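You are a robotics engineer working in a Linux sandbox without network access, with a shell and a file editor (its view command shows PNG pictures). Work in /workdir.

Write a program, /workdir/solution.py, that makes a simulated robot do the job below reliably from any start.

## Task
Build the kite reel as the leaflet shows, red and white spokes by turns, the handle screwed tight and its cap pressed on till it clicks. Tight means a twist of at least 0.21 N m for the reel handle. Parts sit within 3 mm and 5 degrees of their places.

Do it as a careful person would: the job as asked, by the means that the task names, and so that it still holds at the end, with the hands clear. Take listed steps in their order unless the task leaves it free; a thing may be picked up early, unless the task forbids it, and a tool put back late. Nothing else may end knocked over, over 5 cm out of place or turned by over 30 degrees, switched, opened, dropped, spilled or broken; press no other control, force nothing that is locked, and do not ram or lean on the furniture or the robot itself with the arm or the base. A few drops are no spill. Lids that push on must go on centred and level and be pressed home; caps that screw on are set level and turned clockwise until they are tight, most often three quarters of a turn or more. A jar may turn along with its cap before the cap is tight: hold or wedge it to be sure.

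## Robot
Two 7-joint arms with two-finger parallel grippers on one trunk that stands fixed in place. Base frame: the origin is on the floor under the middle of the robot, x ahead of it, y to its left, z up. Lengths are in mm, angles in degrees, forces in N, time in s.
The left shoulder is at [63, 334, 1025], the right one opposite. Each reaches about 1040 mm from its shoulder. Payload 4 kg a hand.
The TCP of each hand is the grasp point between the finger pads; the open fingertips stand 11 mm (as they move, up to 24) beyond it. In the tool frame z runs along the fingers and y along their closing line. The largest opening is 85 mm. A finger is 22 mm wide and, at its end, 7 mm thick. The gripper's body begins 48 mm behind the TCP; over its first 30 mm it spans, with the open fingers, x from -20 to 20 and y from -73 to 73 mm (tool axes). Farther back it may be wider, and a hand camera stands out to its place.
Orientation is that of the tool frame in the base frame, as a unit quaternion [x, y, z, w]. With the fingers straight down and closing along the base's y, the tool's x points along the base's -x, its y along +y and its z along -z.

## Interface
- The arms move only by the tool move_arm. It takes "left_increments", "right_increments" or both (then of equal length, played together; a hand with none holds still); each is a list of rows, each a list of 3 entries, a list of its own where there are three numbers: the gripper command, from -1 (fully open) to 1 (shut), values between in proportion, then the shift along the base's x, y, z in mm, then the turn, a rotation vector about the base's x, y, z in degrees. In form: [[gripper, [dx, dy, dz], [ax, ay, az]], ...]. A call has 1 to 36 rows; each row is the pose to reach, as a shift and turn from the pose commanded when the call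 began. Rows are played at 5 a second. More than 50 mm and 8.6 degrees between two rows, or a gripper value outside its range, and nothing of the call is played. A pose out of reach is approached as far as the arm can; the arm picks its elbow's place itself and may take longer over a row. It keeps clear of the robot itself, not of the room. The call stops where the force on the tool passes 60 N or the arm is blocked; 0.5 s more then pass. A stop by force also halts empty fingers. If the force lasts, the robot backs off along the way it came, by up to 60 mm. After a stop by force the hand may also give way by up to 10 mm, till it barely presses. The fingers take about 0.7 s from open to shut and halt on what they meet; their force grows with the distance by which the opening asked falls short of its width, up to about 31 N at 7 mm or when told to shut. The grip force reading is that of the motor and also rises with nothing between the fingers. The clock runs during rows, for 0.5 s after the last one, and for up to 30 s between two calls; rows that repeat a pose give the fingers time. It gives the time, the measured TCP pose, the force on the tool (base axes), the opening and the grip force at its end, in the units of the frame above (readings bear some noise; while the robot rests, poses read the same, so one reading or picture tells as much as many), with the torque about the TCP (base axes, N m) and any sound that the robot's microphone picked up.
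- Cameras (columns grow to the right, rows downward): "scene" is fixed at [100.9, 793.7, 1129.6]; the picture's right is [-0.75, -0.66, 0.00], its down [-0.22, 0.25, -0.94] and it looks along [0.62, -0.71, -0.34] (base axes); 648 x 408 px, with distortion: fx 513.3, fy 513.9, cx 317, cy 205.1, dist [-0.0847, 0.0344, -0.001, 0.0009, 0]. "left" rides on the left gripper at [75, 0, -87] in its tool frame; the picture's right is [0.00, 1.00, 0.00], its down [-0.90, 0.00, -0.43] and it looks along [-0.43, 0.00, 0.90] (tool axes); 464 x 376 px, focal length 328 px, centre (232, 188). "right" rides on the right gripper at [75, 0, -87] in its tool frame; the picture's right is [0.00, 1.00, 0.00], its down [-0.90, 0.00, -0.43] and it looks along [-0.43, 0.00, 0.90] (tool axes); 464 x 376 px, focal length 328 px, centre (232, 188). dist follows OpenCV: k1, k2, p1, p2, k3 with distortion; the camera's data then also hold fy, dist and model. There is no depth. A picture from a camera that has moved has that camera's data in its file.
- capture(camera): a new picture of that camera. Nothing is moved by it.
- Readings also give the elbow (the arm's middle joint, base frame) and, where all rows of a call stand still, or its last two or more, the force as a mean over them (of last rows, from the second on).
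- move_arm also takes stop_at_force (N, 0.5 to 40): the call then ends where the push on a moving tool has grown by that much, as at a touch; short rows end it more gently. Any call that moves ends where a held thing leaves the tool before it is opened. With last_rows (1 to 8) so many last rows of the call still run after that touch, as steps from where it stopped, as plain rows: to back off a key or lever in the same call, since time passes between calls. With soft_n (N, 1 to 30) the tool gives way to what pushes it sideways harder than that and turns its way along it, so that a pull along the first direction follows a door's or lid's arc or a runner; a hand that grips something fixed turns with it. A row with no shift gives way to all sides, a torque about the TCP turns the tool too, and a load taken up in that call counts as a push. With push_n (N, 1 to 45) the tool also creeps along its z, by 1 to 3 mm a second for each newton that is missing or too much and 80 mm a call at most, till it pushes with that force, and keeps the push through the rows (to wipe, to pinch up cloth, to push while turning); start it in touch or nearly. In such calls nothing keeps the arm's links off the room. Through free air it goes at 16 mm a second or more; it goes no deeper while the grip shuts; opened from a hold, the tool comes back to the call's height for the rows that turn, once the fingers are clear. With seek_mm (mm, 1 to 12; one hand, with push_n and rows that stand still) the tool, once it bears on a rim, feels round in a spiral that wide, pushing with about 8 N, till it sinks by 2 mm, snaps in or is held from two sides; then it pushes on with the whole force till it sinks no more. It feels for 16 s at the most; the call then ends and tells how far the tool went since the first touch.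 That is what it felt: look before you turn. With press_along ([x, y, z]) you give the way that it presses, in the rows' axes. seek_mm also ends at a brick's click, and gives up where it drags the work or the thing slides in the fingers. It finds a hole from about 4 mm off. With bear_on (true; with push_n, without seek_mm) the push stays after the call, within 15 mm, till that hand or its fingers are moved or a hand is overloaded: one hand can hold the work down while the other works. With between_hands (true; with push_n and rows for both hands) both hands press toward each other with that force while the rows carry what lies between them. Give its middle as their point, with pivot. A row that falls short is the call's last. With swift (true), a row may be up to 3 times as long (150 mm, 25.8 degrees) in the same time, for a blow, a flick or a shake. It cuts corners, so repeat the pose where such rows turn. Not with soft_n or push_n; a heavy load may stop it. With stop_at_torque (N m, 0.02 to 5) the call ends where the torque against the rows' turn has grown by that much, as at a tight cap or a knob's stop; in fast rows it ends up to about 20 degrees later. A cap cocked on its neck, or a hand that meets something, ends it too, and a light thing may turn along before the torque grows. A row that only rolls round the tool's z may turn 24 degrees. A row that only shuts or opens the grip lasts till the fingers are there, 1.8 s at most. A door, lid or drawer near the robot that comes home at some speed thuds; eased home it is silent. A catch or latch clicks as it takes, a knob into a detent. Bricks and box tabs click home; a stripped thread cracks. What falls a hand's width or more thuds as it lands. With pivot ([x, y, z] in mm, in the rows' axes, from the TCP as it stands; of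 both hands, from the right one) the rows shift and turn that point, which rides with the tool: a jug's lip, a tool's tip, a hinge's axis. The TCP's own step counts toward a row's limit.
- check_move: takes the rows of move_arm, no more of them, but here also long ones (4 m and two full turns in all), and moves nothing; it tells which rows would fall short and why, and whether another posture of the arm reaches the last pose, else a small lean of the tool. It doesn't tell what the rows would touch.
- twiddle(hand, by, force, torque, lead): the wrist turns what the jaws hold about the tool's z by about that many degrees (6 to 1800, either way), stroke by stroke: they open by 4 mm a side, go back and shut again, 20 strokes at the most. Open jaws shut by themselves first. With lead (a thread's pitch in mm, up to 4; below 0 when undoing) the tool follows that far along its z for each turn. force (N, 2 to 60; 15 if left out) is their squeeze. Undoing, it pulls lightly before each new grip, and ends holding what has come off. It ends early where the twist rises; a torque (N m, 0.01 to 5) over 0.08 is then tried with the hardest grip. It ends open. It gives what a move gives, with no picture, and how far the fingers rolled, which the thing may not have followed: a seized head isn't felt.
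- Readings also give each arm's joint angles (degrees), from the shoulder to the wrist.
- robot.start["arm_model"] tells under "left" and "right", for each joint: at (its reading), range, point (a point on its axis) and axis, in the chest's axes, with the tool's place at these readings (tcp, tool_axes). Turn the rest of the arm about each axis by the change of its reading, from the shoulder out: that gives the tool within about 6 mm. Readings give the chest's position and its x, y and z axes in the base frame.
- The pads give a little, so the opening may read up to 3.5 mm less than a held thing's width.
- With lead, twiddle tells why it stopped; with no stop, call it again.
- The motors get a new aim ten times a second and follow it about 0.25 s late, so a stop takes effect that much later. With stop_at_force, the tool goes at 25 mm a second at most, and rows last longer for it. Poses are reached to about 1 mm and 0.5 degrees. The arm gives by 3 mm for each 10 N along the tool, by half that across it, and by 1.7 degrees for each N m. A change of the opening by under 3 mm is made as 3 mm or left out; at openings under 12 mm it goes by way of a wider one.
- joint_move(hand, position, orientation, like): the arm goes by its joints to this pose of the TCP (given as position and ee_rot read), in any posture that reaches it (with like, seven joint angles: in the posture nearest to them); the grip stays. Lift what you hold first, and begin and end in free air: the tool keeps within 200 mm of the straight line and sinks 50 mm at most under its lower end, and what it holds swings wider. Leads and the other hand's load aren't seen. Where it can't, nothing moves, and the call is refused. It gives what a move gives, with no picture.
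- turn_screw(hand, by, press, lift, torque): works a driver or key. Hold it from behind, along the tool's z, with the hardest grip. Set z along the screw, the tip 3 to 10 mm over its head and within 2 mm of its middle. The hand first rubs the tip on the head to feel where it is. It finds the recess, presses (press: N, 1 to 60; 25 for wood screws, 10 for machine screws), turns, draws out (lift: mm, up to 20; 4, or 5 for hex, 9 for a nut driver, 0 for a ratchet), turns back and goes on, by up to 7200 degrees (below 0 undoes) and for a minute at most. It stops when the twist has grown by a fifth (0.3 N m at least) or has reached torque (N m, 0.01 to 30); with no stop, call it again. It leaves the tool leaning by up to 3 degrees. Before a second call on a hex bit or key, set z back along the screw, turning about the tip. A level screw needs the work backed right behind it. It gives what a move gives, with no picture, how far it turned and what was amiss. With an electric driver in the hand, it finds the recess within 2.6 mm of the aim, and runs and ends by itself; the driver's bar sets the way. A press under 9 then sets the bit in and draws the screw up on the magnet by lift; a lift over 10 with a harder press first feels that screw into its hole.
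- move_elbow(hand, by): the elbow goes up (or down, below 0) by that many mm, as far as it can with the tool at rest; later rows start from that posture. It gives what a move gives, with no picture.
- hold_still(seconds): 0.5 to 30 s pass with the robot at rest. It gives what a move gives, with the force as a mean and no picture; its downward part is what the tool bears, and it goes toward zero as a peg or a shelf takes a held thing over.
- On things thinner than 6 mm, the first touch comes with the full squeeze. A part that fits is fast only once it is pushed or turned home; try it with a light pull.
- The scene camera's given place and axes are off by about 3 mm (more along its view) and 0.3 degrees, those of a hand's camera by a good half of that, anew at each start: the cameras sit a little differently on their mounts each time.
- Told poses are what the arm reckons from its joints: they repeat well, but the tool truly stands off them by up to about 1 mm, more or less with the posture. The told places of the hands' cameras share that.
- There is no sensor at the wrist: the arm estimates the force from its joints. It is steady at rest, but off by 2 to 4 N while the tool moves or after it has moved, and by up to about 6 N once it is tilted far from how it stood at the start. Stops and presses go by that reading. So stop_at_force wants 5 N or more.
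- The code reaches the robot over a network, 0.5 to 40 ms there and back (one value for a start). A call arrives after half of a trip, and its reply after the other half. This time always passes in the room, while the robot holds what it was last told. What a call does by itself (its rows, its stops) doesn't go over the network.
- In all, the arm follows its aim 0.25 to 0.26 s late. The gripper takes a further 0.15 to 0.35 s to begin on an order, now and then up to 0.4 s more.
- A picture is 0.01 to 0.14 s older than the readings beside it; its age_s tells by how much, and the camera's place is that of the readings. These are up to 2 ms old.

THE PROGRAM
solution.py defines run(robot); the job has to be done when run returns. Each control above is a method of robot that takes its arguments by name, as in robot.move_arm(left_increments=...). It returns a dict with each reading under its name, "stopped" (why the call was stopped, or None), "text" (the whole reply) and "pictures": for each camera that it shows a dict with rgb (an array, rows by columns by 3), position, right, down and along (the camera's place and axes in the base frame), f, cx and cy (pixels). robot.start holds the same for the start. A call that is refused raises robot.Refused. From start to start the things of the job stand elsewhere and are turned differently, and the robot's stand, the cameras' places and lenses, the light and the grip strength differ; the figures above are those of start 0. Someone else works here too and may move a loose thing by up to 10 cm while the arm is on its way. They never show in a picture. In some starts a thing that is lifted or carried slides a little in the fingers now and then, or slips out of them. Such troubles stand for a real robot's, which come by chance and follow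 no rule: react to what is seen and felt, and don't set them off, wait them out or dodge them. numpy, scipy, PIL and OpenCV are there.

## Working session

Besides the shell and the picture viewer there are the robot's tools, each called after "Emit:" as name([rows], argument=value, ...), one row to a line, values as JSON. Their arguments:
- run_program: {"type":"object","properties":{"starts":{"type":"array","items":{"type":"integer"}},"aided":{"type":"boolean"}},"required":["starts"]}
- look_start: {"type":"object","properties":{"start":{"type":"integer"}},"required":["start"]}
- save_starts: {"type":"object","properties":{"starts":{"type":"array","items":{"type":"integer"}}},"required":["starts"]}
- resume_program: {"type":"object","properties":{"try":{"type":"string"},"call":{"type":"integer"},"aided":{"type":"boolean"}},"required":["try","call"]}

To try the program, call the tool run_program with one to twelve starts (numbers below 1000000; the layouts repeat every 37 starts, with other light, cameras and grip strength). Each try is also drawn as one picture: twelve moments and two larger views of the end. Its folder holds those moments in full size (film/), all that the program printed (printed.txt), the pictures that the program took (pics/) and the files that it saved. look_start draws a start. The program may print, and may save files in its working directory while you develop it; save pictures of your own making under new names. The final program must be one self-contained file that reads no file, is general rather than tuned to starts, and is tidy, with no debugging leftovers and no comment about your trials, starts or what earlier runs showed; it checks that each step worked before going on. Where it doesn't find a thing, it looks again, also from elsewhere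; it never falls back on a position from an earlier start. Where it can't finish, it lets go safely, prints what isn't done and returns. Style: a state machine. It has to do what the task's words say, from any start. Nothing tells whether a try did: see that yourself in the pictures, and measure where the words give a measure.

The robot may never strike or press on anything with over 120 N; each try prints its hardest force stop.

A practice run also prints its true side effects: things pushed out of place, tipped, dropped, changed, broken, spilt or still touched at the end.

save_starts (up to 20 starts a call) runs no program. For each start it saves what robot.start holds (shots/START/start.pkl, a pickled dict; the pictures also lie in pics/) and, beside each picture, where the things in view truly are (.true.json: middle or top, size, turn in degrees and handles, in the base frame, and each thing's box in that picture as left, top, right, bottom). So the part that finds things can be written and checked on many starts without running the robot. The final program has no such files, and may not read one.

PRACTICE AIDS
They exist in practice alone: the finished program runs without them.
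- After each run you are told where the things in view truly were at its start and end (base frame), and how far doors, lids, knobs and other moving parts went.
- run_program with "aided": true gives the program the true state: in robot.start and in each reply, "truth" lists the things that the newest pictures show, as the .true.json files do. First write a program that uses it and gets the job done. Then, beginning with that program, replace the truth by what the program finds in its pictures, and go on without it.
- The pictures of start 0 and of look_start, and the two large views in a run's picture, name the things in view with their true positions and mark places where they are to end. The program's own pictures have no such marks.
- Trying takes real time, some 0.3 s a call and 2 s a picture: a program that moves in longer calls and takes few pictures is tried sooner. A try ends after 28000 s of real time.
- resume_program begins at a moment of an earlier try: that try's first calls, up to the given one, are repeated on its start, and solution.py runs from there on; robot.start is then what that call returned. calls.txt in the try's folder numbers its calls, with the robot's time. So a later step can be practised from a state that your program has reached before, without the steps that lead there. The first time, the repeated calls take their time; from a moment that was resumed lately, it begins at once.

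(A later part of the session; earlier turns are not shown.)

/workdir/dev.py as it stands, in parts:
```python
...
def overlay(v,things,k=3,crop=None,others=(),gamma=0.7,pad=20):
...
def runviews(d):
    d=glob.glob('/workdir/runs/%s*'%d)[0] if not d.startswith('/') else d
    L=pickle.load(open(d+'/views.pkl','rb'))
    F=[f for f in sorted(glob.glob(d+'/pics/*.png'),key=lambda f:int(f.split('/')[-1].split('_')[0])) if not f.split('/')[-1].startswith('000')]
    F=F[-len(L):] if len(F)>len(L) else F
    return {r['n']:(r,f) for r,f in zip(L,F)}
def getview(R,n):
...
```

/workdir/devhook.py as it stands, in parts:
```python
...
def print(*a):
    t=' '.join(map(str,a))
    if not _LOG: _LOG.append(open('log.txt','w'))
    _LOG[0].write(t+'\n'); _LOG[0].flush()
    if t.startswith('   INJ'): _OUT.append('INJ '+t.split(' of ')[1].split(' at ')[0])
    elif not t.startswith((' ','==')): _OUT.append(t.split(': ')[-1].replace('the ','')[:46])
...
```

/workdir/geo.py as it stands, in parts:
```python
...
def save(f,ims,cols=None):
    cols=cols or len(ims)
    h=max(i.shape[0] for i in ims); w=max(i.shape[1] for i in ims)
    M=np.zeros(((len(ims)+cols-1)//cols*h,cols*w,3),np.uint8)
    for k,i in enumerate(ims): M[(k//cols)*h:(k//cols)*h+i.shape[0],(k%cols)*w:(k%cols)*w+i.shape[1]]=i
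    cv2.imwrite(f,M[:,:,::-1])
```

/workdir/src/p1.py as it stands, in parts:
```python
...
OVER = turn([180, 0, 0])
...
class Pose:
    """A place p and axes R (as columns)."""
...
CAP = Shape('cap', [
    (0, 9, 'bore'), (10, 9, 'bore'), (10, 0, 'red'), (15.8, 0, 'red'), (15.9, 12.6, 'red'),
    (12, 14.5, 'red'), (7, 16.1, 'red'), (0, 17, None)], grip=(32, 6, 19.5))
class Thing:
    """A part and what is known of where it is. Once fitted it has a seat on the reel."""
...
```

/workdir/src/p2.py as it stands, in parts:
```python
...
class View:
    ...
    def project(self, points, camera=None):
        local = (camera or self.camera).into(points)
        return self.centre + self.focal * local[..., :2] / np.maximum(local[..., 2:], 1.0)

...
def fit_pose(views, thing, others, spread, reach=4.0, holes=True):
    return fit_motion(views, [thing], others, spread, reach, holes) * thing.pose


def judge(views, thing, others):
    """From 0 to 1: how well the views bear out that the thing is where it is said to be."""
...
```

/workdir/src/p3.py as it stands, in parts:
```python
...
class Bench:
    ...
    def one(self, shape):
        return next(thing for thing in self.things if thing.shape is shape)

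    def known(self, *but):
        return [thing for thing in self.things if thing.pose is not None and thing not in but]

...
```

```bash
cd /workdir && sed -n 400,800p src/p5.py; cat devhook.py
```

```text
        """Lowers the load straight down until it touches, and lets go of it."""
        if arm.load is not None:
            arm.feel_to(arm.pose.moved(UP * (self.bench.board_top - 15 - arm.load.skin[:, 2].min())))
            self.let_go(arm)

    def free_goals(self, thing, attitude, reach=610.0, near=None):
        """A few (cost, pose) of free places for the thing, well in reach of the left hand."""
        shape = thing.shape
        lying = abs(attitude[2, 2]) < 0.5
        spots, room = self.bench.free_spots(thing, shape.size if lying else shape.radius)
        near = thing.middle if near is None else near
        wanted = 15 if shape.holes else 55
        far = np.linalg.norm(spots[:, :2] - self.left.shoulder[:2], axis=1) - reach
        costs = (0.6 * np.maximum(wanted - room, 0) + 0.25 * np.maximum(far, 0)
                 + 0.03 * np.linalg.norm(spots[:, :2] - near[:2], axis=1))
        costs[(room < 6) | (far > 75)] = np.inf
        goals = []
        while len(goals) < 4 and costs.min() < np.inf:
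            best = spots[costs.argmin()]
            goals.append((costs.min(), resting_pose(shape, attitude, best)))
            costs[np.linalg.norm(spots - best, axis=1) < 45] = np.inf
        return goals

    def relay(self, thing):
        """Stands the thing up where the left hand can take it, or lays it down on the way to
        that. Tells whether there was a way."""
        upright = self.free_goals(thing, np.eye(3))
        on_side = [goal for yaw in (120, 240, 180)
                   for goal in self.free_goals(thing, lying_attitude(yaw))]
        if thing.lean < 45 or thing.lean > 135 and thing.shape.two_way:
            choices = [(UPRIGHT_TILTS, upright, ANY_SPIN, False),
                       (UPRIGHT_TILTS + (38, -38, 50, -50), upright, ANY_SPIN, True)]
        elif thing.lean > 135:
            choices = [((135, -135), on_side, (0, 180), awkward) for awkward in (False, True)]
        else:
            choices = [(RAISING_TILTS, upright, ANY_SPIN, False),
                       (SIDE_TILTS, on_side, (0, 180), False),
                       (SIDE_TILTS + (130, -130, 50, -50), on_side, (0, 180), True)]
        arms = sorted((self.left, self.right), key=lambda arm: flat_distance(arm.shoulder, thing.middle))
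        for (tilts, goals, spins, awkward), arm in itertools.product(choices, arms):
            plan = self.planner.plan(arm, thing, tilts, goals, spins, 40, awkward)
            if plan is not None:
                self.pick(arm, thing, plan[0])
                self.put_down(arm, plan[1], spins)
                return True
        return False

    def make_room(self, thing):
        """Moves a small loose part away from beside the thing. Tells whether there was one."""
        gaps = {other: other.distances(thing.skin).min() for other in self.bench.known(thing)
                if other.seat is None and not other.shape.holes}
        return any(self.relay(other) for other in sorted(gaps, key=gaps.get) if gaps[other] < 45)

    def fetch(self, thing, goal, tilts, spins, lift):
        """Gets the thing into the left hand, held so that it can be brought to the goal."""
        arm = self.left
        self.set_aside(self.right)
        if (arm.load is thing and angle_between(arm.hold.axis, -UP) < np.abs(tilts).max() + 15
                and self.planner.placing(arm, thing, arm.hold, goal, spins, lift)[1] is not None):
            return
        self.set_aside(arm)
        for _ in range(6):
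            self.locate(thing)
            plan = self.planner.plan(arm, thing, tilts, [(0.0, goal)], spins, lift)
            if plan is not None:
                self.pick(arm, thing, plan[0])
                return
            if not self.relay(thing) and not self.make_room(thing):
                thing.lose()
                raise Fault(f'no way to take the {thing.shape.name}', gravity=2)
        raise Fault(f'the {thing.shape.name} could not be brought into reach')

    # ---- fitting parts

    def review(self):
        """Looks again how the load sits in the left hand and where the reel stands."""
        view = self.left.look()
        self.left.measure_hold(view)
        if self.bench.shows_reel(view):
            self.watch_reel(view)

    def line_up(self, seat, height, spins, drop=0.0):
        """Brings the load over its seat, by this height, and lines it up by pictures. Gives
        the pose of the hand with which it would be seated."""
        arm = self.left
        for _ in range(3):
            goal = (self.bench.base.pose * seat).moved(UP * drop)
            tool = self.hand_pose(arm, goal, spins, height - drop)
            self.travel(arm, tool.moved(UP * (height - drop)))
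            self.review()
            tool = self.seated_hand(seat)
            if flat_distance(tool.p, arm.pose.p) < 8:
                break
        else:
            raise Fault(f'the {arm.load.shape.name} could not be lined up')
        if arm.pose.p[2] > tool.p[2] + height + 25:
            arm.go(Pose([*tool.p[:2], arm.pose.p[2]], tool.R))
            if arm.feel_to(tool.moved(UP * (height + 4))):
                raise Fault(f'the {arm.load.shape.name} met something above its place')
            self.review()
            tool = self.seated_hand(seat)
        if arm.pose.p[2] > tool.p[2] + height + 3:
            arm.go(tool.moved(UP * (height + 1)), 5.0)
        arm.aim(tool.moved(UP * height))
        return tool

    def seated_hand(self, seat):
        """The hand's pose that seats its load, with no more spin than that takes."""
        arm, goal = self.left, self.bench.base.pose * seat
        return goal * Pose([0, 0, 0], turn([0, 0, arm.spin_at(goal)])) * arm.hold.inverse()

    def insert(self, seat, entry, spins, drop=0.0, slack=2.0):
        """Lowers the load, which enters at this height above its seat, until it is home, or is
        to drop the rest of the way. A load that stays up is lined up anew, then felt in."""
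        arm = self.left
        for attempt in range(3):
            tool = self.line_up(seat, entry + 4, spins, drop)
            stages = [(max(entry - 5, drop), 1.5), (drop + 3, 5.0), (drop - 2.0 * (drop < 5), 1.5)]
            for height, step in stages:
                goal = tool.moved(UP * height)
                if arm.pose.p[2] > goal.p[2] + 1 and arm.feel_to(goal, force=9.0, step=step):
                    break
            if attempt > 0 and arm.pose.p[2] - tool.p[2] > entry - 3:
                arm.stay(3, push_n=12.0, seek_mm=4.0, press_along=[0, 0, -1])
                if drop + slack < arm.pose.p[2] - tool.p[2] < entry - 3:
                    arm.feel_to(Pose([*arm.pose.p[:2], tool.p[2] + drop - 1], arm.pose.R), 12.0)
            if arm.pose.p[2] - tool.p[2] < drop + slack or arm.heard_click:
                return
            print(f'the {arm.load.shape.name} stays {arm.pose.p[2] - tool.p[2]:.1f} mm too high')
            arm.go(Pose([*arm.pose.p[:2], tool.p[2] + entry + 14], arm.pose.R), 8.0)
            self.review()
            if arm.load.shape is DISC:
                self.watch_reel(self.look_at_reel(self.right))
        thing = arm.load
        if thing.shape not in SPOKES:
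            self.set_aside(arm)
            thing.lose()
        raise Fault(f'the {thing.shape.name} does not go home', gravity=2)

    def seat_miss(self, thing, seat, view, heights=(0.0,), sure=Bench.LIKELY):
        """How far above its seat the view shows the thing; infinite if it is not there."""
        others, seated = self.bench.known(thing), self.bench.base.pose * seat
        models = [Thing(thing.shape, seated.moved(UP * height)) for height in heights]
        model = max(models, key=lambda model: judge([view], model, others))
        model.pose = fit_pose([view], model, others, [0.4, 0.4, 3, 0.3, 0.3, 1], 6.0)
        return model.pose.p[2] - seated.p[2] if judge([view], model, others) > sure else np.inf

    def sits(self, thing, seat, entry, slack):
        """Whether the thing, which no hand holds, is in its place. One that hangs above its
        place is noted there, to be taken again."""
        bench, lowest = self.bench, -THREAD_LENGTH * (thing.shape is HANDLE)
        for above, heights in ((0, [0.0]), (230, np.arange(lowest, entry + 3, 3.0))):
            thing.seat = seat
            bench.set_reel(bench.base.pose)
            view = self.look_at_reel(self.left, above)
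            if not bench.follow_reel(view):
                thing.lose()
                self.watch_reel(view)
            miss = self.seat_miss(thing, seat, view, heights)
            if lowest - 3 < miss < max(slack, 3):
                thing.seat = seat
                bench.set_reel(bench.base.pose)
                return True
        thing.pose, thing.seat = (bench.base.pose * seat).moved(UP * min(miss, entry)), None
        if miss == np.inf:
            thing.lose()
        return False

    def fit(self, thing, seat, entry, tilts, spins, drop=0.0, slack=2.0):
        """Takes the thing to its seat on the reel, and makes sure that it sits there."""
        if thing.pose is None and thing.last_seen is not None:
            near = flat_distance(thing.last_seen, (self.bench.base.pose * seat).p) < 12
            if near and self.sits(thing, seat, entry, slack):
                return
        goal = (self.bench.base.pose * seat).moved(UP * drop)
        self.fetch(thing, goal, tilts, spins, entry + 15 - drop)
        self.insert(seat, entry, spins, drop, slack)
        self.let_go(self.left)
        if not self.sits(thing, seat, entry, slack):
            raise Fault(f'the {thing.shape.name} does not sit in its place')

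    # ---- the steps

    def base_too_far(self):
        return flat_distance(self.bench.base.pose.p, self.left.shoulder) > 648

    def bring_base(self):
        """Brings the disc with the axle well into the left hand's reach, if it is not there."""
        base, arm = self.bench.base, self.left
        if arm.load is not base:
            self.set_aside(arm)
            if base.pose is None:
                self.locate(base)
            if not self.base_too_far():
                return None
            plan = self.planner.plan(arm, base, UPRIGHT_TILTS, self.free_goals(base, base.pose.R),
                                     ANY_SPIN, 20)
            if plan is None:
                raise Fault('no way to bring the disc with the axle into reach')
            self.pick(arm, base, plan[0])
        self.put_down(arm, self.free_goals(base, base.pose.R)[0][1], [0])
        self.watch_reel(self.look_at_reel(arm))
        return 'disc with axle'

    def fit_hub(self):
        return 'disc with axle' if self.base_too_far() else self.fit_on_axle(HUB, 9.0, 8.0)

    def fit_on_axle(self, shape, drop=0.0, slack=2.0):
        height, tilts = SEATS[shape], UPRIGHT_TILTS + RAISING_TILTS * (shape in (BEARING, COLLAR))
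        self.fit(self.bench.one(shape), Pose(UP * height), AXLE_TIP - height, tilts,
                 HOLE_SPINS if shape.holes else ANY_SPIN, drop, slack)

    def spoke_in(self, hole):
        return next((thing for thing in self.bench.fitted()
                     if flat_distance(thing.seat.p, spoke_seat(hole).p) < 1), None)

    def fit_spoke(self, shape, hole):
        if self.spoke_in(hole) is None:
            loose = [thing for thing in self.bench.things if thing.shape is shape and thing.seat is None]
            thing = min(loose, key=lambda thing: -1 if thing is self.left.load or thing.pose is None
                        else flat_distance(thing.middle, self.bench.base.middle))
            self.fit(thing, spoke_seat(hole), SPOKE_ENTRY, UPRIGHT_TILTS, ANY_SPIN)

    def check_spokes(self):
        """Makes sure that no spoke has been knocked out, before the drilled disc covers them."""
        view = self.look_at_reel(self.left)
        self.watch_reel(view)
        for hole in range(6):
            thing, seat = self.spoke_in(hole), spoke_seat(hole)
            if thing is None or (self.seat_miss(thing, seat, view) > 3
                                 and not self.sits(thing, seat, SPOKE_ENTRY, 3.0)):
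                return 'red spoke 1'
        return None

    def set_handle_on(self):
        height = SEATS[HANDLE] + THREAD_LENGTH
        self.fit(self.bench.one(HANDLE), Pose(UP * height), AXLE_TIP - height, (0, 12), ANY_SPIN)

    def take_handle(self, roll):
        """Puts the open left hand round the handle, its wrist rolled to this angle."""
        arm, handle = self.left, self.bench.one(HANDLE)

        def around():
            held_at = handle.pose.out(UP * (HANDLE.grip_height + HANDLE.grip_depth))
            return Pose(held_at, turn_onto(arm.pose.axis, -UP) @ arm.pose.R)

        if np.linalg.norm(arm.pose.p - around().p) > 8:
            arm.open_to(HANDLE.width + 24)
            self.travel(arm, Pose(around().p, tool_axes(arm.azimuth(handle.middle))))
            self.watch_reel(arm.look())
            arm.go(Pose([*around().p[:2], arm.pose.p[2]], around().R))
            if arm.feel_to(around()):
                raise Fault('the fingers met the handle')
        arm.roll(roll - arm.joints[6])
        arm.aim(around(), 0.7)

    def grip_handle(self):
        self.left.shut()
        if abs(self.left.gap - HANDLE.width) > 3:
            self.bench.one(HANDLE).lose()
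            raise Fault('the fingers did not close on the handle')

    def handle_height(self):
        """Opens the left hand and looks at the reel and the handle. Gives how far the handle
        has still to go down, and how far the reel has turned."""
        bench, handle = self.bench, self.bench.one(HANDLE)
        self.left.open_to(HANDLE.width + 12)
        view, before = self.left.look(), bench.base.pose
        self.watch_reel(view)
        miss = self.seat_miss(handle, Pose(UP * SEATS[HANDLE]), view, np.arange(THREAD_LENGTH + 1), 0.15)
        if miss == np.inf:
            raise Fault('the handle is not to be seen on the axle')
        handle.seat = Pose(UP * (SEATS[HANDLE] + np.clip(miss, 0, THREAD_LENGTH)))
        bench.set_reel(bench.base.pose)
        return miss, turn_of(bench.base.pose.R @ before.R.T)[2]

    def run_handle_down(self):
        """Turns the handle clockwise, stroke by stroke, until it is down or the reel turns along."""
        if self.bench.one(HANDLE).seat is None:
            return 'handle set on'
        for _ in range(9):
            self.take_handle(-135)
            self.grip_handle()
            self.left.roll(270, sink=1.2)
            to_go, turned = self.handle_height()
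            if to_go < (2.0 if abs(turned) > 12 else 0.3):
                return None
        raise Fault('the handle does not go down')

    def holding_pose(self):
        """Where the shut right hand, coming from the side, has a fingertip on the upper disc."""
        arm, disc = self.right, self.bench.disc
        top = disc.pose.out(UP * DISC.holes[1])
        poses = []
        for yaw in arm.azimuth(top) + np.arange(20, 91, 10):
            axes = tool_axes(yaw + 180, -50)
            poses.append(Pose(top - 70 * heading(yaw) - axes @ [11, 0, finger_length(0)], axes))
        return min(poses, key=lambda pose: arm.strain(pose, pose.moved(UP * 30 - 90 * pose.axis)))

    def hold_reel(self, touch):
        """Presses on the upper disc, so that the reel cannot turn."""
        arm = self.right
        arm.shut()
        self.travel(arm, touch.moved(UP * 15 - 90 * touch.axis), alone=False)
        arm.go(touch.moved(UP * 15), 15.0)
        if not arm.feel_to(touch.moved(UP * -8), force=7.0, step=2.0):
            raise Fault('the right hand found nothing to hold down')
        arm.stay(6, push_n=28.0, bear_on=True, press_along=[0, 0, -1])

    def release_reel(self):
        arm = self.right
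        if flat_distance(arm.pose.p, self.bench.base.pose.p) < 130:
            arm.rise(30)
            arm.go(arm.pose.moved(-90 * arm.pose.axis), 20.0)
        self.park(arm)

    def tighten_handle(self):
        """With the reel held down, twists the handle slowly to feel that it is tight, then
        on until it is firm or the pads slip on it."""
        arm = self.left
        self.release_reel()
        if self.bench.one(HANDLE).seat is None:
            return 'handle set on'
        facing_away = Pose(arm.pose.p, tool_axes(bearing_of(self.holding_pose().axis)))
        first_roll = np.clip(arm.posture(facing_away)[0][6] - 50, -135, 0)
        self.take_handle(first_roll)
        self.hold_reel(self.holding_pose())
        tight_strokes = 0
        for _ in range(10):
            self.grip_handle()
            tight = arm.twist(41, 6.0, TIGHT + 0.08)
            if not (tight and arm.twist(35, 6.0, FIRM)):
                arm.twist(65, 22.0, FIRM)
            to_go, turned = self.handle_height()
            tight_strokes += tight and to_go < 2 and abs(turned) < 4
            if tight_strokes == 2:
                self.release_reel()
                return None
            self.take_handle(first_roll)
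        raise Fault('the handle does not get tight')

    def set_cap_on(self):
        """Lets the cap down onto the bead of the handle's peg."""
        height = SEATS[CAP] + CAP_BEAD
        self.fit(self.bench.one(CAP), Pose(UP * height), SEATS[HANDLE] + HANDLE.height - height,
                 UPRIGHT_TILTS + RAISING_TILTS, ANY_SPIN, drop=3.0)

    def press_cap(self):
        """Presses on the cap with the shut fingers until it clicks, and looks that it is home."""
        arm, cap = self.left, self.bench.one(CAP)
        if cap.seat is None:
            return 'cap set on'
        top = cap.pose.out(UP * CAP.height)
        touch = Pose(top + UP * finger_length(0), tool_axes(arm.azimuth(top)))
        arm.shut()
        self.travel(arm, touch)
        arm.aim(touch.moved(UP * 10))
        arm.feel_to(touch.moved(UP * 3), force=7.0, step=2.0)
        for force in (22.0, 33.0):
            arm.stay(12, push_n=force)
            if arm.heard_click:
                break
        arm.rise(30)
        arm.open_to(CAP.width + 14)
        view = self.look_at_reel(arm)
        self.watch_reel(view)
        miss = self.seat_miss(cap, Pose(UP * SEATS[CAP]), view)
        if miss > 4:
            cap.lose()
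        if miss > (2.5 if arm.heard_click else 0.8):
            raise Fault('the cap has not clicked home')
        return None


def run(robot):
    Job(robot).run()


# ======== development logging (not part of the final program)
import pickle as _pk, time as _tm, traceback as _tb
np.set_printoptions(precision=1,suppress=True,linewidth=220)
_print=print; _LOG=[]; _OUT=[]
def print(*a):
    t=' '.join(map(str,a))
    if not _LOG: _LOG.append(open('log.txt','w'))
    _LOG[0].write(t+'\n'); _LOG[0].flush()
    if t.startswith('   INJ'): _OUT.append('INJ '+t.split(' of ')[1].split(' at ')[0])
    elif not t.startswith((' ','==')): _OUT.append(t.split(': ')[-1].replace('the ','')[:46])
_SH={'reel disc with axle':BASE,'reel hub':HUB,'drilled reel disc':DISC,'ball bearing':BEARING,'brass collar':COLLAR,'red spoke':RED_SPOKE,'white spoke':WHITE_SPOKE,'reel handle':HANDLE,'handle cap':CAP}
_S=dict(truth=[],calls=0,clock=0,views=[],job=None)
class _R:
    def __init__(s,r): s.r=r; s.start=r.start; s.Refused=r.Refused
    def __getattr__(s,n):
        f=getattr(s.r,n)
        def g(**k):
            _S['calls']+=1
            r=_inject(f,k) if n=='move_arm' and _S.get('drop') else f(**k)
            if r.get('truth'): _S['truth']=r['truth']
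            _S['clock']=r.get('clock',_S['clock'])
            t=_S['text']=r['text']
            if 'heard' in t: print('      #%d'%_S['calls'],[l for l in t.split('\n') if 'heard' in l])
            if r.get('stopped') and 'as much as was asked' not in r['stopped'] and 'amount asked' not in r['stopped']: print('      #%d'%_S['calls'],r['stopped'][:150])
            if n=='check_move' and 'short' in t: print('      #%d'%_S['calls'],t[:200])
            if n=='joint_move' and _S['calls']>14: print('      #%d joint_move'%_S['calls'])
            return r
        return g
_INJ=dict(@INJ@)
def _inject(f,k):
    arm,share=_S.pop('drop'); key=arm.side+'_increments'; rows=k[key]; i=min(int(share*len(rows)),len(rows)-1)
    o=1-2*min(arm.gap+12,85)/85.3
    rows=[[1.0 if n<i else o,*r[1:]] for n,r in enumerate((rows+rows[-1:]*3)[:min(i+4,36)])]
    f(**{key:rows}); r=f(**{key:[[1.0,[0,0,0],[0,0,0]]]*2}); _S['calls']+=1
    print('   INJECTED drop of',arm.load.shape.name,'at',r[arm.side+'_position'],'row',i)
    r['stopped']='the held thing left the tool'
    return r
_PL=Arm.play
def _pl(s,poses):
    if s.load is not None and len(poses)>4 and s.load.shape is not BASE:
        rng=_S.setdefault('rng',np.random.default_rng(int(abs(s.pose.p.sum())*1000)))
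        name=s.load.shape.name.split()[-1]; cnt=_S.setdefault('cnt',{})
        if cnt.get(name,0)<_INJ.get(name,(0,0))[1] and rng.random()<_INJ[name][0] and flat_distance(poses[-1].p,s.pose.p)>25:
            cnt[name]=cnt.get(name,0)+1; _S['drop']=(s,rng.random()*0.75)
    _PL(s,poses)
Arm.play=_pl
def _err(t):
    L=[x for x in _S['truth'] if _SH.get(x['name']) is t.shape]
    if t.pose is None: return 'lost'
    if not L: return t.middle
    x=min(L,key=lambda x:np.linalg.norm(np.array(x['centre'])-t.middle))
    return 'err%s lean %.1f/%s'%(t.middle-x['centre'],t.lean,x['tilt'])+(' spin %.1f'%wrap(bearing_of(t.pose.R[:,0])-x['yaw'],60) if t.shape.holes else '')
def _wrap(cls,name,after=None,before=None):
    f=getattr(cls,name)
    def g(s,*a,**k):
        if before: print('   #%d'%_S['calls'],name,before(s,*a,**k))
        r=f(s,*a,**k)
        if after:
            m=after(s,r,*a,**k)
            if m is not None: print('   #%d'%_S['calls'],name,m)
        return r
    setattr(cls,name,g)
def _look(s,v):
    j=_S['job']
    _S['views'].append(dict(n=_S['calls'],side=s.side,tool=(s.pose.p,s.pose.R),gap=s.gap,mount=(s.mount_error.p,s.mount_error.R),truth=_S['truth'],load=s.load and j.bench.things.index(s.load),
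        things=[None if t.pose is None else (t.pose.p,t.pose.R) for t in j.bench.things],seats=[t.seat is not None for t in j.bench.things],board=j.bench.board and (j.bench.board.p,j.bench.board.R)))
_wrap(Arm,'look',_look)
_wrap(Job,'calibrate',lambda s,r,arm,d:'%s %s %s %s'%(arm.side,arm.mount_error.p,np.round(turn_of(arm.mount_error.R),2).tolist(),_err(d)))
_wrap(Job,'study',lambda s,r,t:'%s %s'%(t.shape.name,_err(t)) if t.pose is None or t.shape in (CAP,HANDLE,HUB) or t.lean>3 else None)
_wrap(Job,'pick',lambda s,r,arm,t,*a:'%s %s at %s tilt %.0f J7 %.0f gap %.1f hold %s %s'%(arm.side,t.shape.name,arm.pose.p,angle_between(arm.pose.axis,-UP),arm.joints[6],arm.gap,arm.hold.p,_err(t)))
_MH=Arm.measure_hold
def _mh(s,v):
    h=s.hold; j0=_J([v],s.load,[]); _MH(s,v)
    print('   #%d measure_hold judge %.2f -> %.2f turn %.1f hold %s %s'%(_S['calls'],j0,_J([v],s.load,[]),angle_between(h.axis,s.hold.axis),s.hold.p,_err(s.load)))
Arm.measure_hold=_mh
_wrap(Job,'seated_hand',lambda s,r,seat:_S.update(seated=r))
_wrap(Bench,'follow_reel',lambda s,r,v:'%s %.2f %s %.1f %s'%(r,_S['j'],s.base.pose.p,bearing_of(s.base.pose.R[:,0]),_err(s.base)))
_wrap(Job,'insert',lambda s,r,*a,**k:'depth %.1f F %s'%(s.left.pose.p[2]-_S['seated'].p[2],s.left.force))
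_wrap(Job,'put_down',lambda s,r,arm,g,*a:'%s %s'%(arm.pose.p,g.p))
_wrap(Job,'seat_miss',lambda s,r,t,*a:'%s %.2f %.1f'%(t.shape.name,_S['j'],r))
_wrap(Job,'handle_height',lambda s,r:'%.1f %.1f free %.2f '%(*r,s.left.torque[2])+str([(x['yaw'],x['centre']) for x in _S['truth'] if x['name'] in('reel handle','reel disc with axle')]))
_J=judge
def judge(*a):
    _S['j']=_J(*a); return _S['j']
_wrap(Bench,'follow',lambda s,r,t,v,**k:'%s %.2f %s'%(t.shape.name,_S['j'],_err(t)) if _S['j']<0.5 or not r else None)
_wrap(Job,'spot',lambda s,r,t,v:'%s %s'%(t.shape.name,_err(t)))
_wrap(Arm,'twist',lambda s,r,*a:'%s %s J7 %.0f T %.2f'%(a,r,s.joints[6],s.torque[2]))
_wrap(Job,'grip_handle',lambda s,r:'J7 %.0f grip %s'%(s.left.joints[6],re.search(r'left_gripper_force: *([-\d.]+)',_S['text']).group(1)) if s.state=='handle tight' else None)
_CA=Arm.check_arrival
def _ca(s,g):
    try: _CA(s,g)
    except Fault:
        print('      #%d at'%_S['calls'],s.pose.p,'goal',g.p,'ang %.1f'%np.linalg.norm(turn_of(s.pose.R@g.R.T)),s.joints,s.posture(g)[0]); raise
Arm.check_arrival=_ca
_wrap(Job,'travel',lambda s,r,arm,g,**k:'%s %s want %s'%(arm.side,arm.joints,arm.posture(arm.pose)[0]) if abs(arm.joints[4])>90 or arm.joints[5]<20 or abs(arm.joints[2])>80 or abs(arm.joints[6])>150 else None)
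_wrap(Arm,'stay',lambda s,r,*a,**k:'%s %s F %s'%(k,s.pose.p,s.force) if k else None)
_wrap(Job,'hold_reel',lambda s,r,t:'%s F %s'%(s.right.pose.p,s.right.force))
def _P(p): return None if p is None else (p.p,p.R)
def _Q(p): return None if p is None else Pose(*p)
def _save(j,n):
    b=j.bench
    d=dict(clock=_S['clock'],where=j.left.pose.p,state=n,calls=_S['calls'],start=_S['start'],things=[(_P(t.pose),_P(t.seat),t.last_seen) for t in b.things],board=_P(b.board),top=b.board_top,
      arms=[(_P(a.mount_error),a.command,a.load and b.things.index(a.load),_P(a.hold)) for a in (j.left,j.right)],truth=_S['truth'])
    _pk.dump(d,open('state_%d.pkl'%_S['calls'],'wb'))
def run(robot):
    t0=_tm.time(); r=_R(robot); d=None
    if robot.start['clock']>0:
        import glob
        L=[_pk.load(open(f,'rb')) for f in open('/workdir/resume.txt').read().split()]
        d=min(L,key=lambda d:abs(d.get('clock',0)-robot.start['clock'])+np.linalg.norm(np.subtract(d.get('where',robot.start['left_position']),robot.start['left_position'])))
        r.start={**d['start'],**robot.start}; _S['calls']=d['calls']; _S['truth']=d['truth']
    _S['start']={k:v for k,v in r.start.items() if k not in('pictures','truth')}
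    j=_S['job']=Job(r)
    if d:
        b=j.bench; j.state=d['state']; b.board=_Q(d['board']); b.board_top=d['top']
        for t,(p,s,l) in zip(b.things,d['things']): t.pose,t.seat,t.last_seen=_Q(p),_Q(s),l
        if b.base.pose is not None: b.set_reel(b.base.pose)
        for a,(m,c,l,h) in zip((j.left,j.right),d['arms']): a.mount_error,a.command,a.load,a.hold=_Q(m),c,None if l is None else b.things[l],_Q(h)
    for n,f in list(j.steps.items()):
        def g(n=n,f=f):
            print('== %s #%d t=%.0f real=%.0f'%(n,_S['calls'],_S['clock'],_tm.time()-t0))
            _pk.dump(_S['views'],open('views.pkl','wb')); _save(j,n)
            try: return f()
            except (Fault,robot.Refused): raise
            except Exception: print(_tb.format_exc()); raise
        j.steps[n]=g
    try: j.run()
    except Exception: print(_tb.format_exc())
    print('end #%d t=%.0f real=%.0f'%(_S['calls'],_S['clock'],_tm.time()-t0))
    _print('; '.join('%s%s'%(k,' x%d'%n if n>1 else '') for k,n in ((k,len(list(g))) for k,g in itertools.groupby(_OUT)))[-600:])
    _pk.dump(_S['views'],open('views.pkl','wb'))
```

```bash
cd /workdir && cat mock.py && cat t1.py && cat t4.py && cat dev.py && cat ed.py && nproc
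```

```text
# kinematic dry run of the planning on the true layouts (no pictures)
exec(open('/workdir/dev.py').read())
class Refused(Exception): pass
class Mock:
    Refused=Refused
    def __init__(s,n):
        s.start=pickle.load(open('/workdir/shots/%d/start.pkl'%n,'rb')); s.st=dict(s.start); s.rows=0; s.bad=[]
    def set(s,side,pose,cmd=None):
        arm=getattr(s.job,side); j,strain=arm.posture(pose)
        if strain==np.inf: s.bad.append((s.job.state,side,pose.p.round().tolist(),j.round().tolist()))
        s.st[side+'_position']=pose.p; s.st[side+'_ee_rot']=Rotation.from_matrix(pose.R).as_quat(); s.st[side+'_joint angles']=j*arm.senses
    def move_arm(s,**k):
        side='left' if 'left_increments' in k else 'right'; arm=getattr(s.job,side); rows=k[side+'_increments']
        assert len(rows)<=36
        prev=[0,[0,0,0],[0,0,0]]
        for r in rows:
            d=np.linalg.norm(np.subtract(r[1],prev[1])); tv=turn_of(turn(r[2])@turn(prev[2]).T); a=np.linalg.norm(tv)
            assert d<=50 and (a<=8.6 or (a<24 and abs(unit(tv)@arm.pose.axis)>.999)),(d,a)
            prev=r; s.set(side,Pose(arm.pose.p+r[1],turn(r[2])@arm.pose.R))
        s.rows+=len(rows)+2.5
        s.st[side+'_finger_gap']=(1-rows[-1][0])/2*85.3 if rows[-1][0]<1 else s.width
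        return dict(s.st,text='',stopped=None)
    def check_move(s,**k): return dict(text='ok')
    def joint_move(s,hand,position,orientation,like):
        s.set(hand,Pose(position,Rotation.from_quat(orientation).as_matrix())); return dict(s.st,text='',stopped=None)
def layout(n):
    T={}
    for f in glob.glob('/workdir/shots/%d/**/*.true.json'%n,recursive=True):
        d=json.load(open(f))
        for t in (d if isinstance(d,list) else d['things']): T[(t['name'],round(t['centre'][1]/24) if 'spoke' in t['name'] else 0)]=t
    return list(T.values())
def make(n,log=True):
    m=Mock(n); j=m.job=Job(m); b=j.bench; T=layout(n)
    for t in T:
        if t['name'] in SH:
            th=next((x for x in b.things if x.shape is SH[t['name']] and x.pose is None),None)
            if th is None: continue
            th.pose=truething(t).pose
    b.place_board()
    for a in (j.left,j.right): a.swing_to(j.parking(a))
    return m,j,b
Arm.look=lambda s:None; Arm.measure_hold=lambda s,v:None; Bench.follow=lambda *a,**k:True; Bench.follow_reel=lambda *a,**k:True
Bench.shows_reel=lambda *a:True; Job.seat_miss=lambda *a:0.; Bench.refine=lambda s,t,p,v,f:(1,p)
_pick=Job.pick
def pick(s,arm,t,*a):
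    s.robot.width=t.shape.width; _pick(s,arm,t,*a); s.robot.log.append('%s:%s(%.0f)'%(arm.side[0],t.shape.name.split()[-1] if t.shape is not BASE else 'BASE',angle_between(arm.pose.axis,-UP))+(str(arm.joints[3:].round()) if t.shape is HANDLE and arm.side=='right' else ''))
Job.pick=pick
_lg=Job.let_go
def lg(s,arm):
    if arm.side=='right': s.robot.log.append('r>'+str(arm.joints[3:].round()))
    _lg(s,arm)
Job.let_go=lg
_hr=Job.hold_reel
def hr(s,t):
    s.robot.log.append('rhold%.0f'%bearing_of(t.axis)+str(s.right.posture(t)[0][3:].round())); _hr(s,t)
Job.hold_reel=hr
if __name__=='__main__':
  for n in map(int,sys.argv[1:]):
    t0=time.time(); m,j,b=make(n); m.log=[]
    miss=[t.shape.name for t in b.things if t.pose is None]
    if miss: print(n,'missing',miss); continue
    def down():
        j.take_handle(-135); j.left.roll(270); b.one(HANDLE).seat=Pose(UP*124); b.set_reel(b.base.pose)
    def tight():
        arm=j.left; m.width=0
        try: j.tighten_handle()
        except Fault: pass
        j.release_reel()
    def press():
        try: m.width=0; j.press_cap()
        except Fault: pass
    j.steps['handle run down']=down; j.steps['handle tight']=tight; j.steps['cap pressed home']=press; j.state='disc with axle'; j.TRIES=2
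    j.run()
    print(n,'t=%.0f cpu=%.0f'%(m.rows/5,time.time()-t0),b.base.pose.p.round(),' '.join(x for x in m.log if x[0]=='r' or not x.endswith('(0)') or 'BASE' in x))
    seen=set()
    for x in m.bad:
        if x[:2] not in seen: seen.add(x[:2]); print('    out of reach',x)
# plans for the stuck cases
exec(open('mock.py').read().split("if __name__")[0])
def stuck(run,st,start):
    d=pickle.load(open('runs/%s/state_%d.pkl'%(run,st),'rb'))
    m=Mock(0); m.start={**m.start,**d['start']}; m.st=dict(m.start); j=m.job=Job(m); b=j.bench; m.log=[]
    Q=lambda p:None if p is None else Pose(*p)
    b.board=Q(d['board']); b.board_top=d['top']
    for t,(p,s,l) in zip(b.things,d['things']): t.pose,t.seat,t.last_seen=Q(p),Q(s),l
    for a in (j.left,j.right): a.swing_to(j.parking(a))
    j.state=d['state']; return m,j,b
_p2=Job.pick
def p2(s,arm,t,g):
    tool=g.pose*g.grip
    print('     pick',arm.side,t.shape.name,'lean %.0f'%t.lean,t.middle,'cost %.0f gap %.0f'%(g.cost,g.gap),'axis',tool.axis,'x',tool.R[:,0],'y',tool.R[:,1],'away',g.away,'grip',g.grip.p); _p2(s,arm,t,g)
Job.pick=p2
if __name__=='__main__':
  for run,st in (('033_start75',569),('033_start78',119),('033_start81',147),('033_start82',244),('033_start86',65)):
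    m,j,b=stuck(run,st,0); t0=time.time(); print(run,j.state)
    try: j.steps[j.state]()
    except Fault as e: print('  FAULT',e)
    print('   cpu %.0f'%(time.time()-t0),m.bad[:1])
exec(open('dev.py').read())
for d in sorted(glob.glob('runs/03[2-5]_start*')):
    try: R=runviews(d.split('/')[1])
    except Exception as e: continue
    out=[]
    for n,(r,f) in R.items():
        if r['things'][9] is None or r['load'] is not None or r['seats'][9]: continue
        T=[x for x in r['truth'] if x['name']=='handle cap']
        if not T: continue
        v,b=getview(R,n); t=b.one(CAP); others=b.known(t)
        if np.linalg.norm(t.middle-T[0]['centre'])>6 or v.sees(t.skin,others).mean()<0.7 or np.linalg.norm(v.camera.p-t.middle)>330: continue
        sc=[]
        for pose in (t.pose,t.pose*Pose(UP*CAP.height,OVER)):
            m=Thing(CAP,pose); lean=.1 if min(m.lean,180-m.lean)<1 else 8
            for span in (8,3): m.pose=fit_pose([v],m,others,[5,5,.3,lean,lean,lean],span)
            sc.append(judge([v],m,others))
        out.append('%d[%d|%.0f d%.0f] %.2f/%.2f'%(n,T[0]['tilt'],t.lean,np.linalg.norm(v.camera.p-t.middle),*sc))
        if len(out)>9: break
    print(d[5:],'  '.join(out),flush=True)
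import pickle,json,glob,sys,time
import numpy as np, cv2
np.set_printoptions(precision=2,suppress=True,linewidth=200)
exec(''.join(open(f).read() for f in sorted(glob.glob('/workdir/src/p[0-9].py'))))
from geo import save
CAM_IN_TOOL=Pose([75,0,-87],Rotation.from_matrix(np.array([[0,1,0],[-0.9034,0,-0.4288],[-0.4288,0,0.9034]]).T).as_matrix())
def loadview(f,gap=85,err=Pose([0,0,0])):
    p=json.load(open(f[:-4]+'.json')); p['rgb']=cv2.imread(f)[:,:,::-1].copy()
    v=View(p,'left' if 'left' in f else 'right',None,gap,err); v.tool=v.told*CAM_IN_TOOL.inverse(); v.raw=p['rgb']; return v
def overlay(v,things,k=3,crop=None,others=(),gamma=0.7,pad=20):
    im=cv2.resize((255*(v.raw/255.)**gamma).astype(np.uint8),None,fx=k,fy=k,interpolation=cv2.INTER_CUBIC)
    allp=[]
    for t in things:
        pts,n=v.outline(t,[o for o in list(things)+list(others) if o is not t])
        px=v.project(t.pose.out(pts)); allp.append(px)
        for q in px: cv2.circle(im,tuple(np.round((q+.5)*k-.5).astype(int)),1 if k>1 else 0,(0,255,0),-1)
    if crop:
        px=np.concatenate(allp)
        if len(px)==0: return im[:10,:10]
        c=(px.min(0)+px.max(0))/2*k; x0=int(np.clip(c[0]-crop/2,0,max(0,im.shape[1]-crop))); y0=int(np.clip(c[1]-crop/2,0,max(0,im.shape[0]-crop)))
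        im=im[y0:y0+crop,x0:x0+crop]
    return im
SH={'reel disc with axle':BASE,'reel hub':HUB,'drilled reel disc':DISC,'ball bearing':BEARING,'brass collar':COLLAR,'red spoke':RED_SPOKE,'white spoke':WHITE_SPOKE,'reel handle':HANDLE,'handle cap':CAP}
def resid(views,t,others=()):
    out={}
    for v in views:
        pts,n,e=v.outline(t,others,spacing=2)
        if len(pts)==0: continue
        o,s=v.edge_peaks(v.project(t.pose.out(pts)),n,3)
        w=s*np.exp(-.5*(o/1.5)**2); k=w.argmax(1); i=np.arange(len(k))
        # sign: radial outward
        rad=pts.copy(); rad[:,2]=0
        hole=e==-1
        if hole.any():
            a=np.round(np.arctan2(rad[hole,1],rad[hole,0])/(np.pi/3))*np.pi/3; rad[hole]-=ring(62.,0.,a)
        rad=unit(rad)
        dr=((v.project(t.pose.out(pts+.1*rad))-v.project(t.pose.out(pts)))*n).sum(1)/.1
        dz=((v.project(t.pose.out(pts+.1*UP))-v.project(t.pose.out(pts)))*n).sum(1)/.1
        for ee in np.unique(e):
            m=e==ee; out.setdefault(ee,[]).append(np.c_[dr[m],dz[m],o[i,k][m],w[i,k][m]])
    for ee in sorted(out):
        d=np.concatenate(out[ee]); A=d[:,:2]*d[:,3:]; b=d[:,2]*d[:,3]
        if ee%2 and ee>0: A[:,1]=0
        x=np.linalg.solve(A.T@A+np.eye(2)*2,A.T@b)
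        print('  ', 'holes' if ee<0 else (('side' if ee%2 else 'ring'),tuple(t.shape.corners[ee//2].tolist())),len(d),'str %.2f'%d[:,3].mean(),'dr,dz',x)
def dataset(pat='runs/0[12][09]_start1*/data.pkl'):
    for f in sorted(glob.glob(pat)):
        D=pickle.load(open(f,'rb')); V=[]; T={}
        for d in D:
            v=View(d['pic'],d['hand'],Pose(d['pos'],Rotation.from_quat(d['rot']).as_matrix()),d['gap'],Pose([0,0,0])); v.raw=d['pic']['rgb']; v.hand=d['hand']; V.append(v)
            for t in d['truth'] or []:
                if t['name'] in SH: T[(t['name'],round(t['centre'][1]/24) if 'spoke' in t['name'] else 0)]=t
        yield f.split('/')[1],V,list(T.values())
def truething(t):
    s=SH[t['name']]; c=np.array(t['centre'])
    if t['tilt']<3: return Thing(s,Pose([c[0],c[1],t['foot_top_z'][0]],turn([0,0,t['yaw']])))
    R=turn([0,0,t['yaw']])@turn([0,t['tilt'],0])
    return Thing(s,Pose(c-R@s.middle,R))
def runviews(d):
    d=glob.glob('/workdir/runs/%s*'%d)[0] if not d.startswith('/') else d
    L=pickle.load(open(d+'/views.pkl','rb'))
    F=[f for f in sorted(glob.glob(d+'/pics/*.png'),key=lambda f:int(f.split('/')[-1].split('_')[0])) if not f.split('/')[-1].startswith('000')]
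    F=F[-len(L):] if len(F)>len(L) else F
    return {r['n']:(r,f) for r,f in zip(L,F)}
def getview(R,n):
    r,f=R[n]
    p=json.load(open(f[:-4]+'.json')); p['rgb']=cv2.imread(f)[:,:,::-1].copy()
    v=View(p,r['side'],Pose(*r['tool']),r['gap'],Pose(*r['mount'])); v.raw=p['rgb']
    b=Bench(); b.board=r['board'] and Pose(*r['board'])
    for t,q in zip(b.things,r['things']): t.pose=q and Pose(*q)
    for t,s in zip(b.things,r['seats']):
        if s: t.seat=b.base.pose.inverse()*t.pose
    v.rec=r
    return v,b

def sub(p,a,b,n=1):
    p='/workdir/'+p; s=open(p).read(); assert s.count(a)>=1,(p,a[:60])
    if n==1: assert s.count(a)==1,(p,a[:60],s.count(a))
    open(p,'w').write(s.replace(a,b))
def between(p,a,b,new):
    p='/workdir/'+p; s=open(p).read(); i=s.index(a); j=s.index(b,i) if b else len(s); open(p,'w').write(s[:i]+new+s[j:])
2
```

```bash
cd /workdir && (timeout 550 python3 mock.py 0 5 9 2>&1 | tail -20) & 
cd /workdir && cat > t7.py <<'E'
exec(open('dev.py').read())
R=runviews('035_start180'); print([n for n in R if 480<n<640])
ims=[]
for n in (521,524):
    v,b=getview(R,n); t=b.one(CAP); T=[x for x in v.rec['truth'] if x['name']=='handle cap'][0]; print(T['centre'],T['tilt'],T['foot_top_z'])
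    c=np.array(T['centre']); others=b.known(t)
    for nm,pose in (('up',Pose(c-CAP.middle)),('down',Pose(c+CAP.middle,OVER))):
        m=Thing(CAP,pose)
        for span in (8,3): m.pose=fit_pose([v],m,others,[5,5,.3,.1,.1,.1],span)
        print(n,nm,judge([v],m,others),m.middle)
        ims.append(overlay(v,[m],k=6,crop=420))
    im=overlay(v,[m],k=6,crop=420)
    px=v.project(c); raw=cv2.resize((255*(v.raw/255.)**.7).astype(np.uint8),None,fx=6,fy=6,interpolation=cv2.INTER_CUBIC)
    x,y=(px*6-210).astype(int); ims.append(raw[max(y,0):y+420,max(x,0):x+420])
save('v/cap.png',ims,3)
E
python3 t7.py; wait
```

```text
[481, 484, 490, 494, 496, 501, 503, 510, 512, 521, 524, 527, 533, 535, 544, 546, 554, 557, 566, 569, 573, 581, 583, 592, 594, 603, 606, 615, 618, 621, 630, 632]
[551.0, 9.0, 752.0] 180 [744.0, 761.0]
521 up 0.6525442771348404 [548.69  10.63 752.31]
521 down 0.7119974265663372 [551.05  10.17 752.02]
[551.0, 9.0, 752.0] 180 [744.0, 761.0]
524 up 0.33937851232028426 [551.75  10.25 752.14]
524 down 0.7401861416604018 [551.76  10.16 752.52]
the kite reel is built
0 t=402 cpu=20 [633. 148. 744.] r:handle(28)[ 81. -30.  60. 132.] r>[ 74. -60.  78. -39.] rhold100[56. 55. 68. 69.] l:cap(12)
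the kite reel is built
5 t=441 cpu=26 [645. 113. 744.] l:disc(12) r:handle(28)[ 91. -16.  11.  22.] r>[58. 54. 88. 44.] rhold98[60. 56. 67. 67.] r:cap(15) r>[75. 15. 52. 76.]
the kite reel is built
9 t=475 cpu=27 [630. 116. 744.] l:hub(28) r:handle(28)[101.  62.  13. -84.] r>[64. 54. 87. 41.] rhold98[63. 56. 67. 65.] r:cap(0) r>[80. -0. 48. 33.]
```

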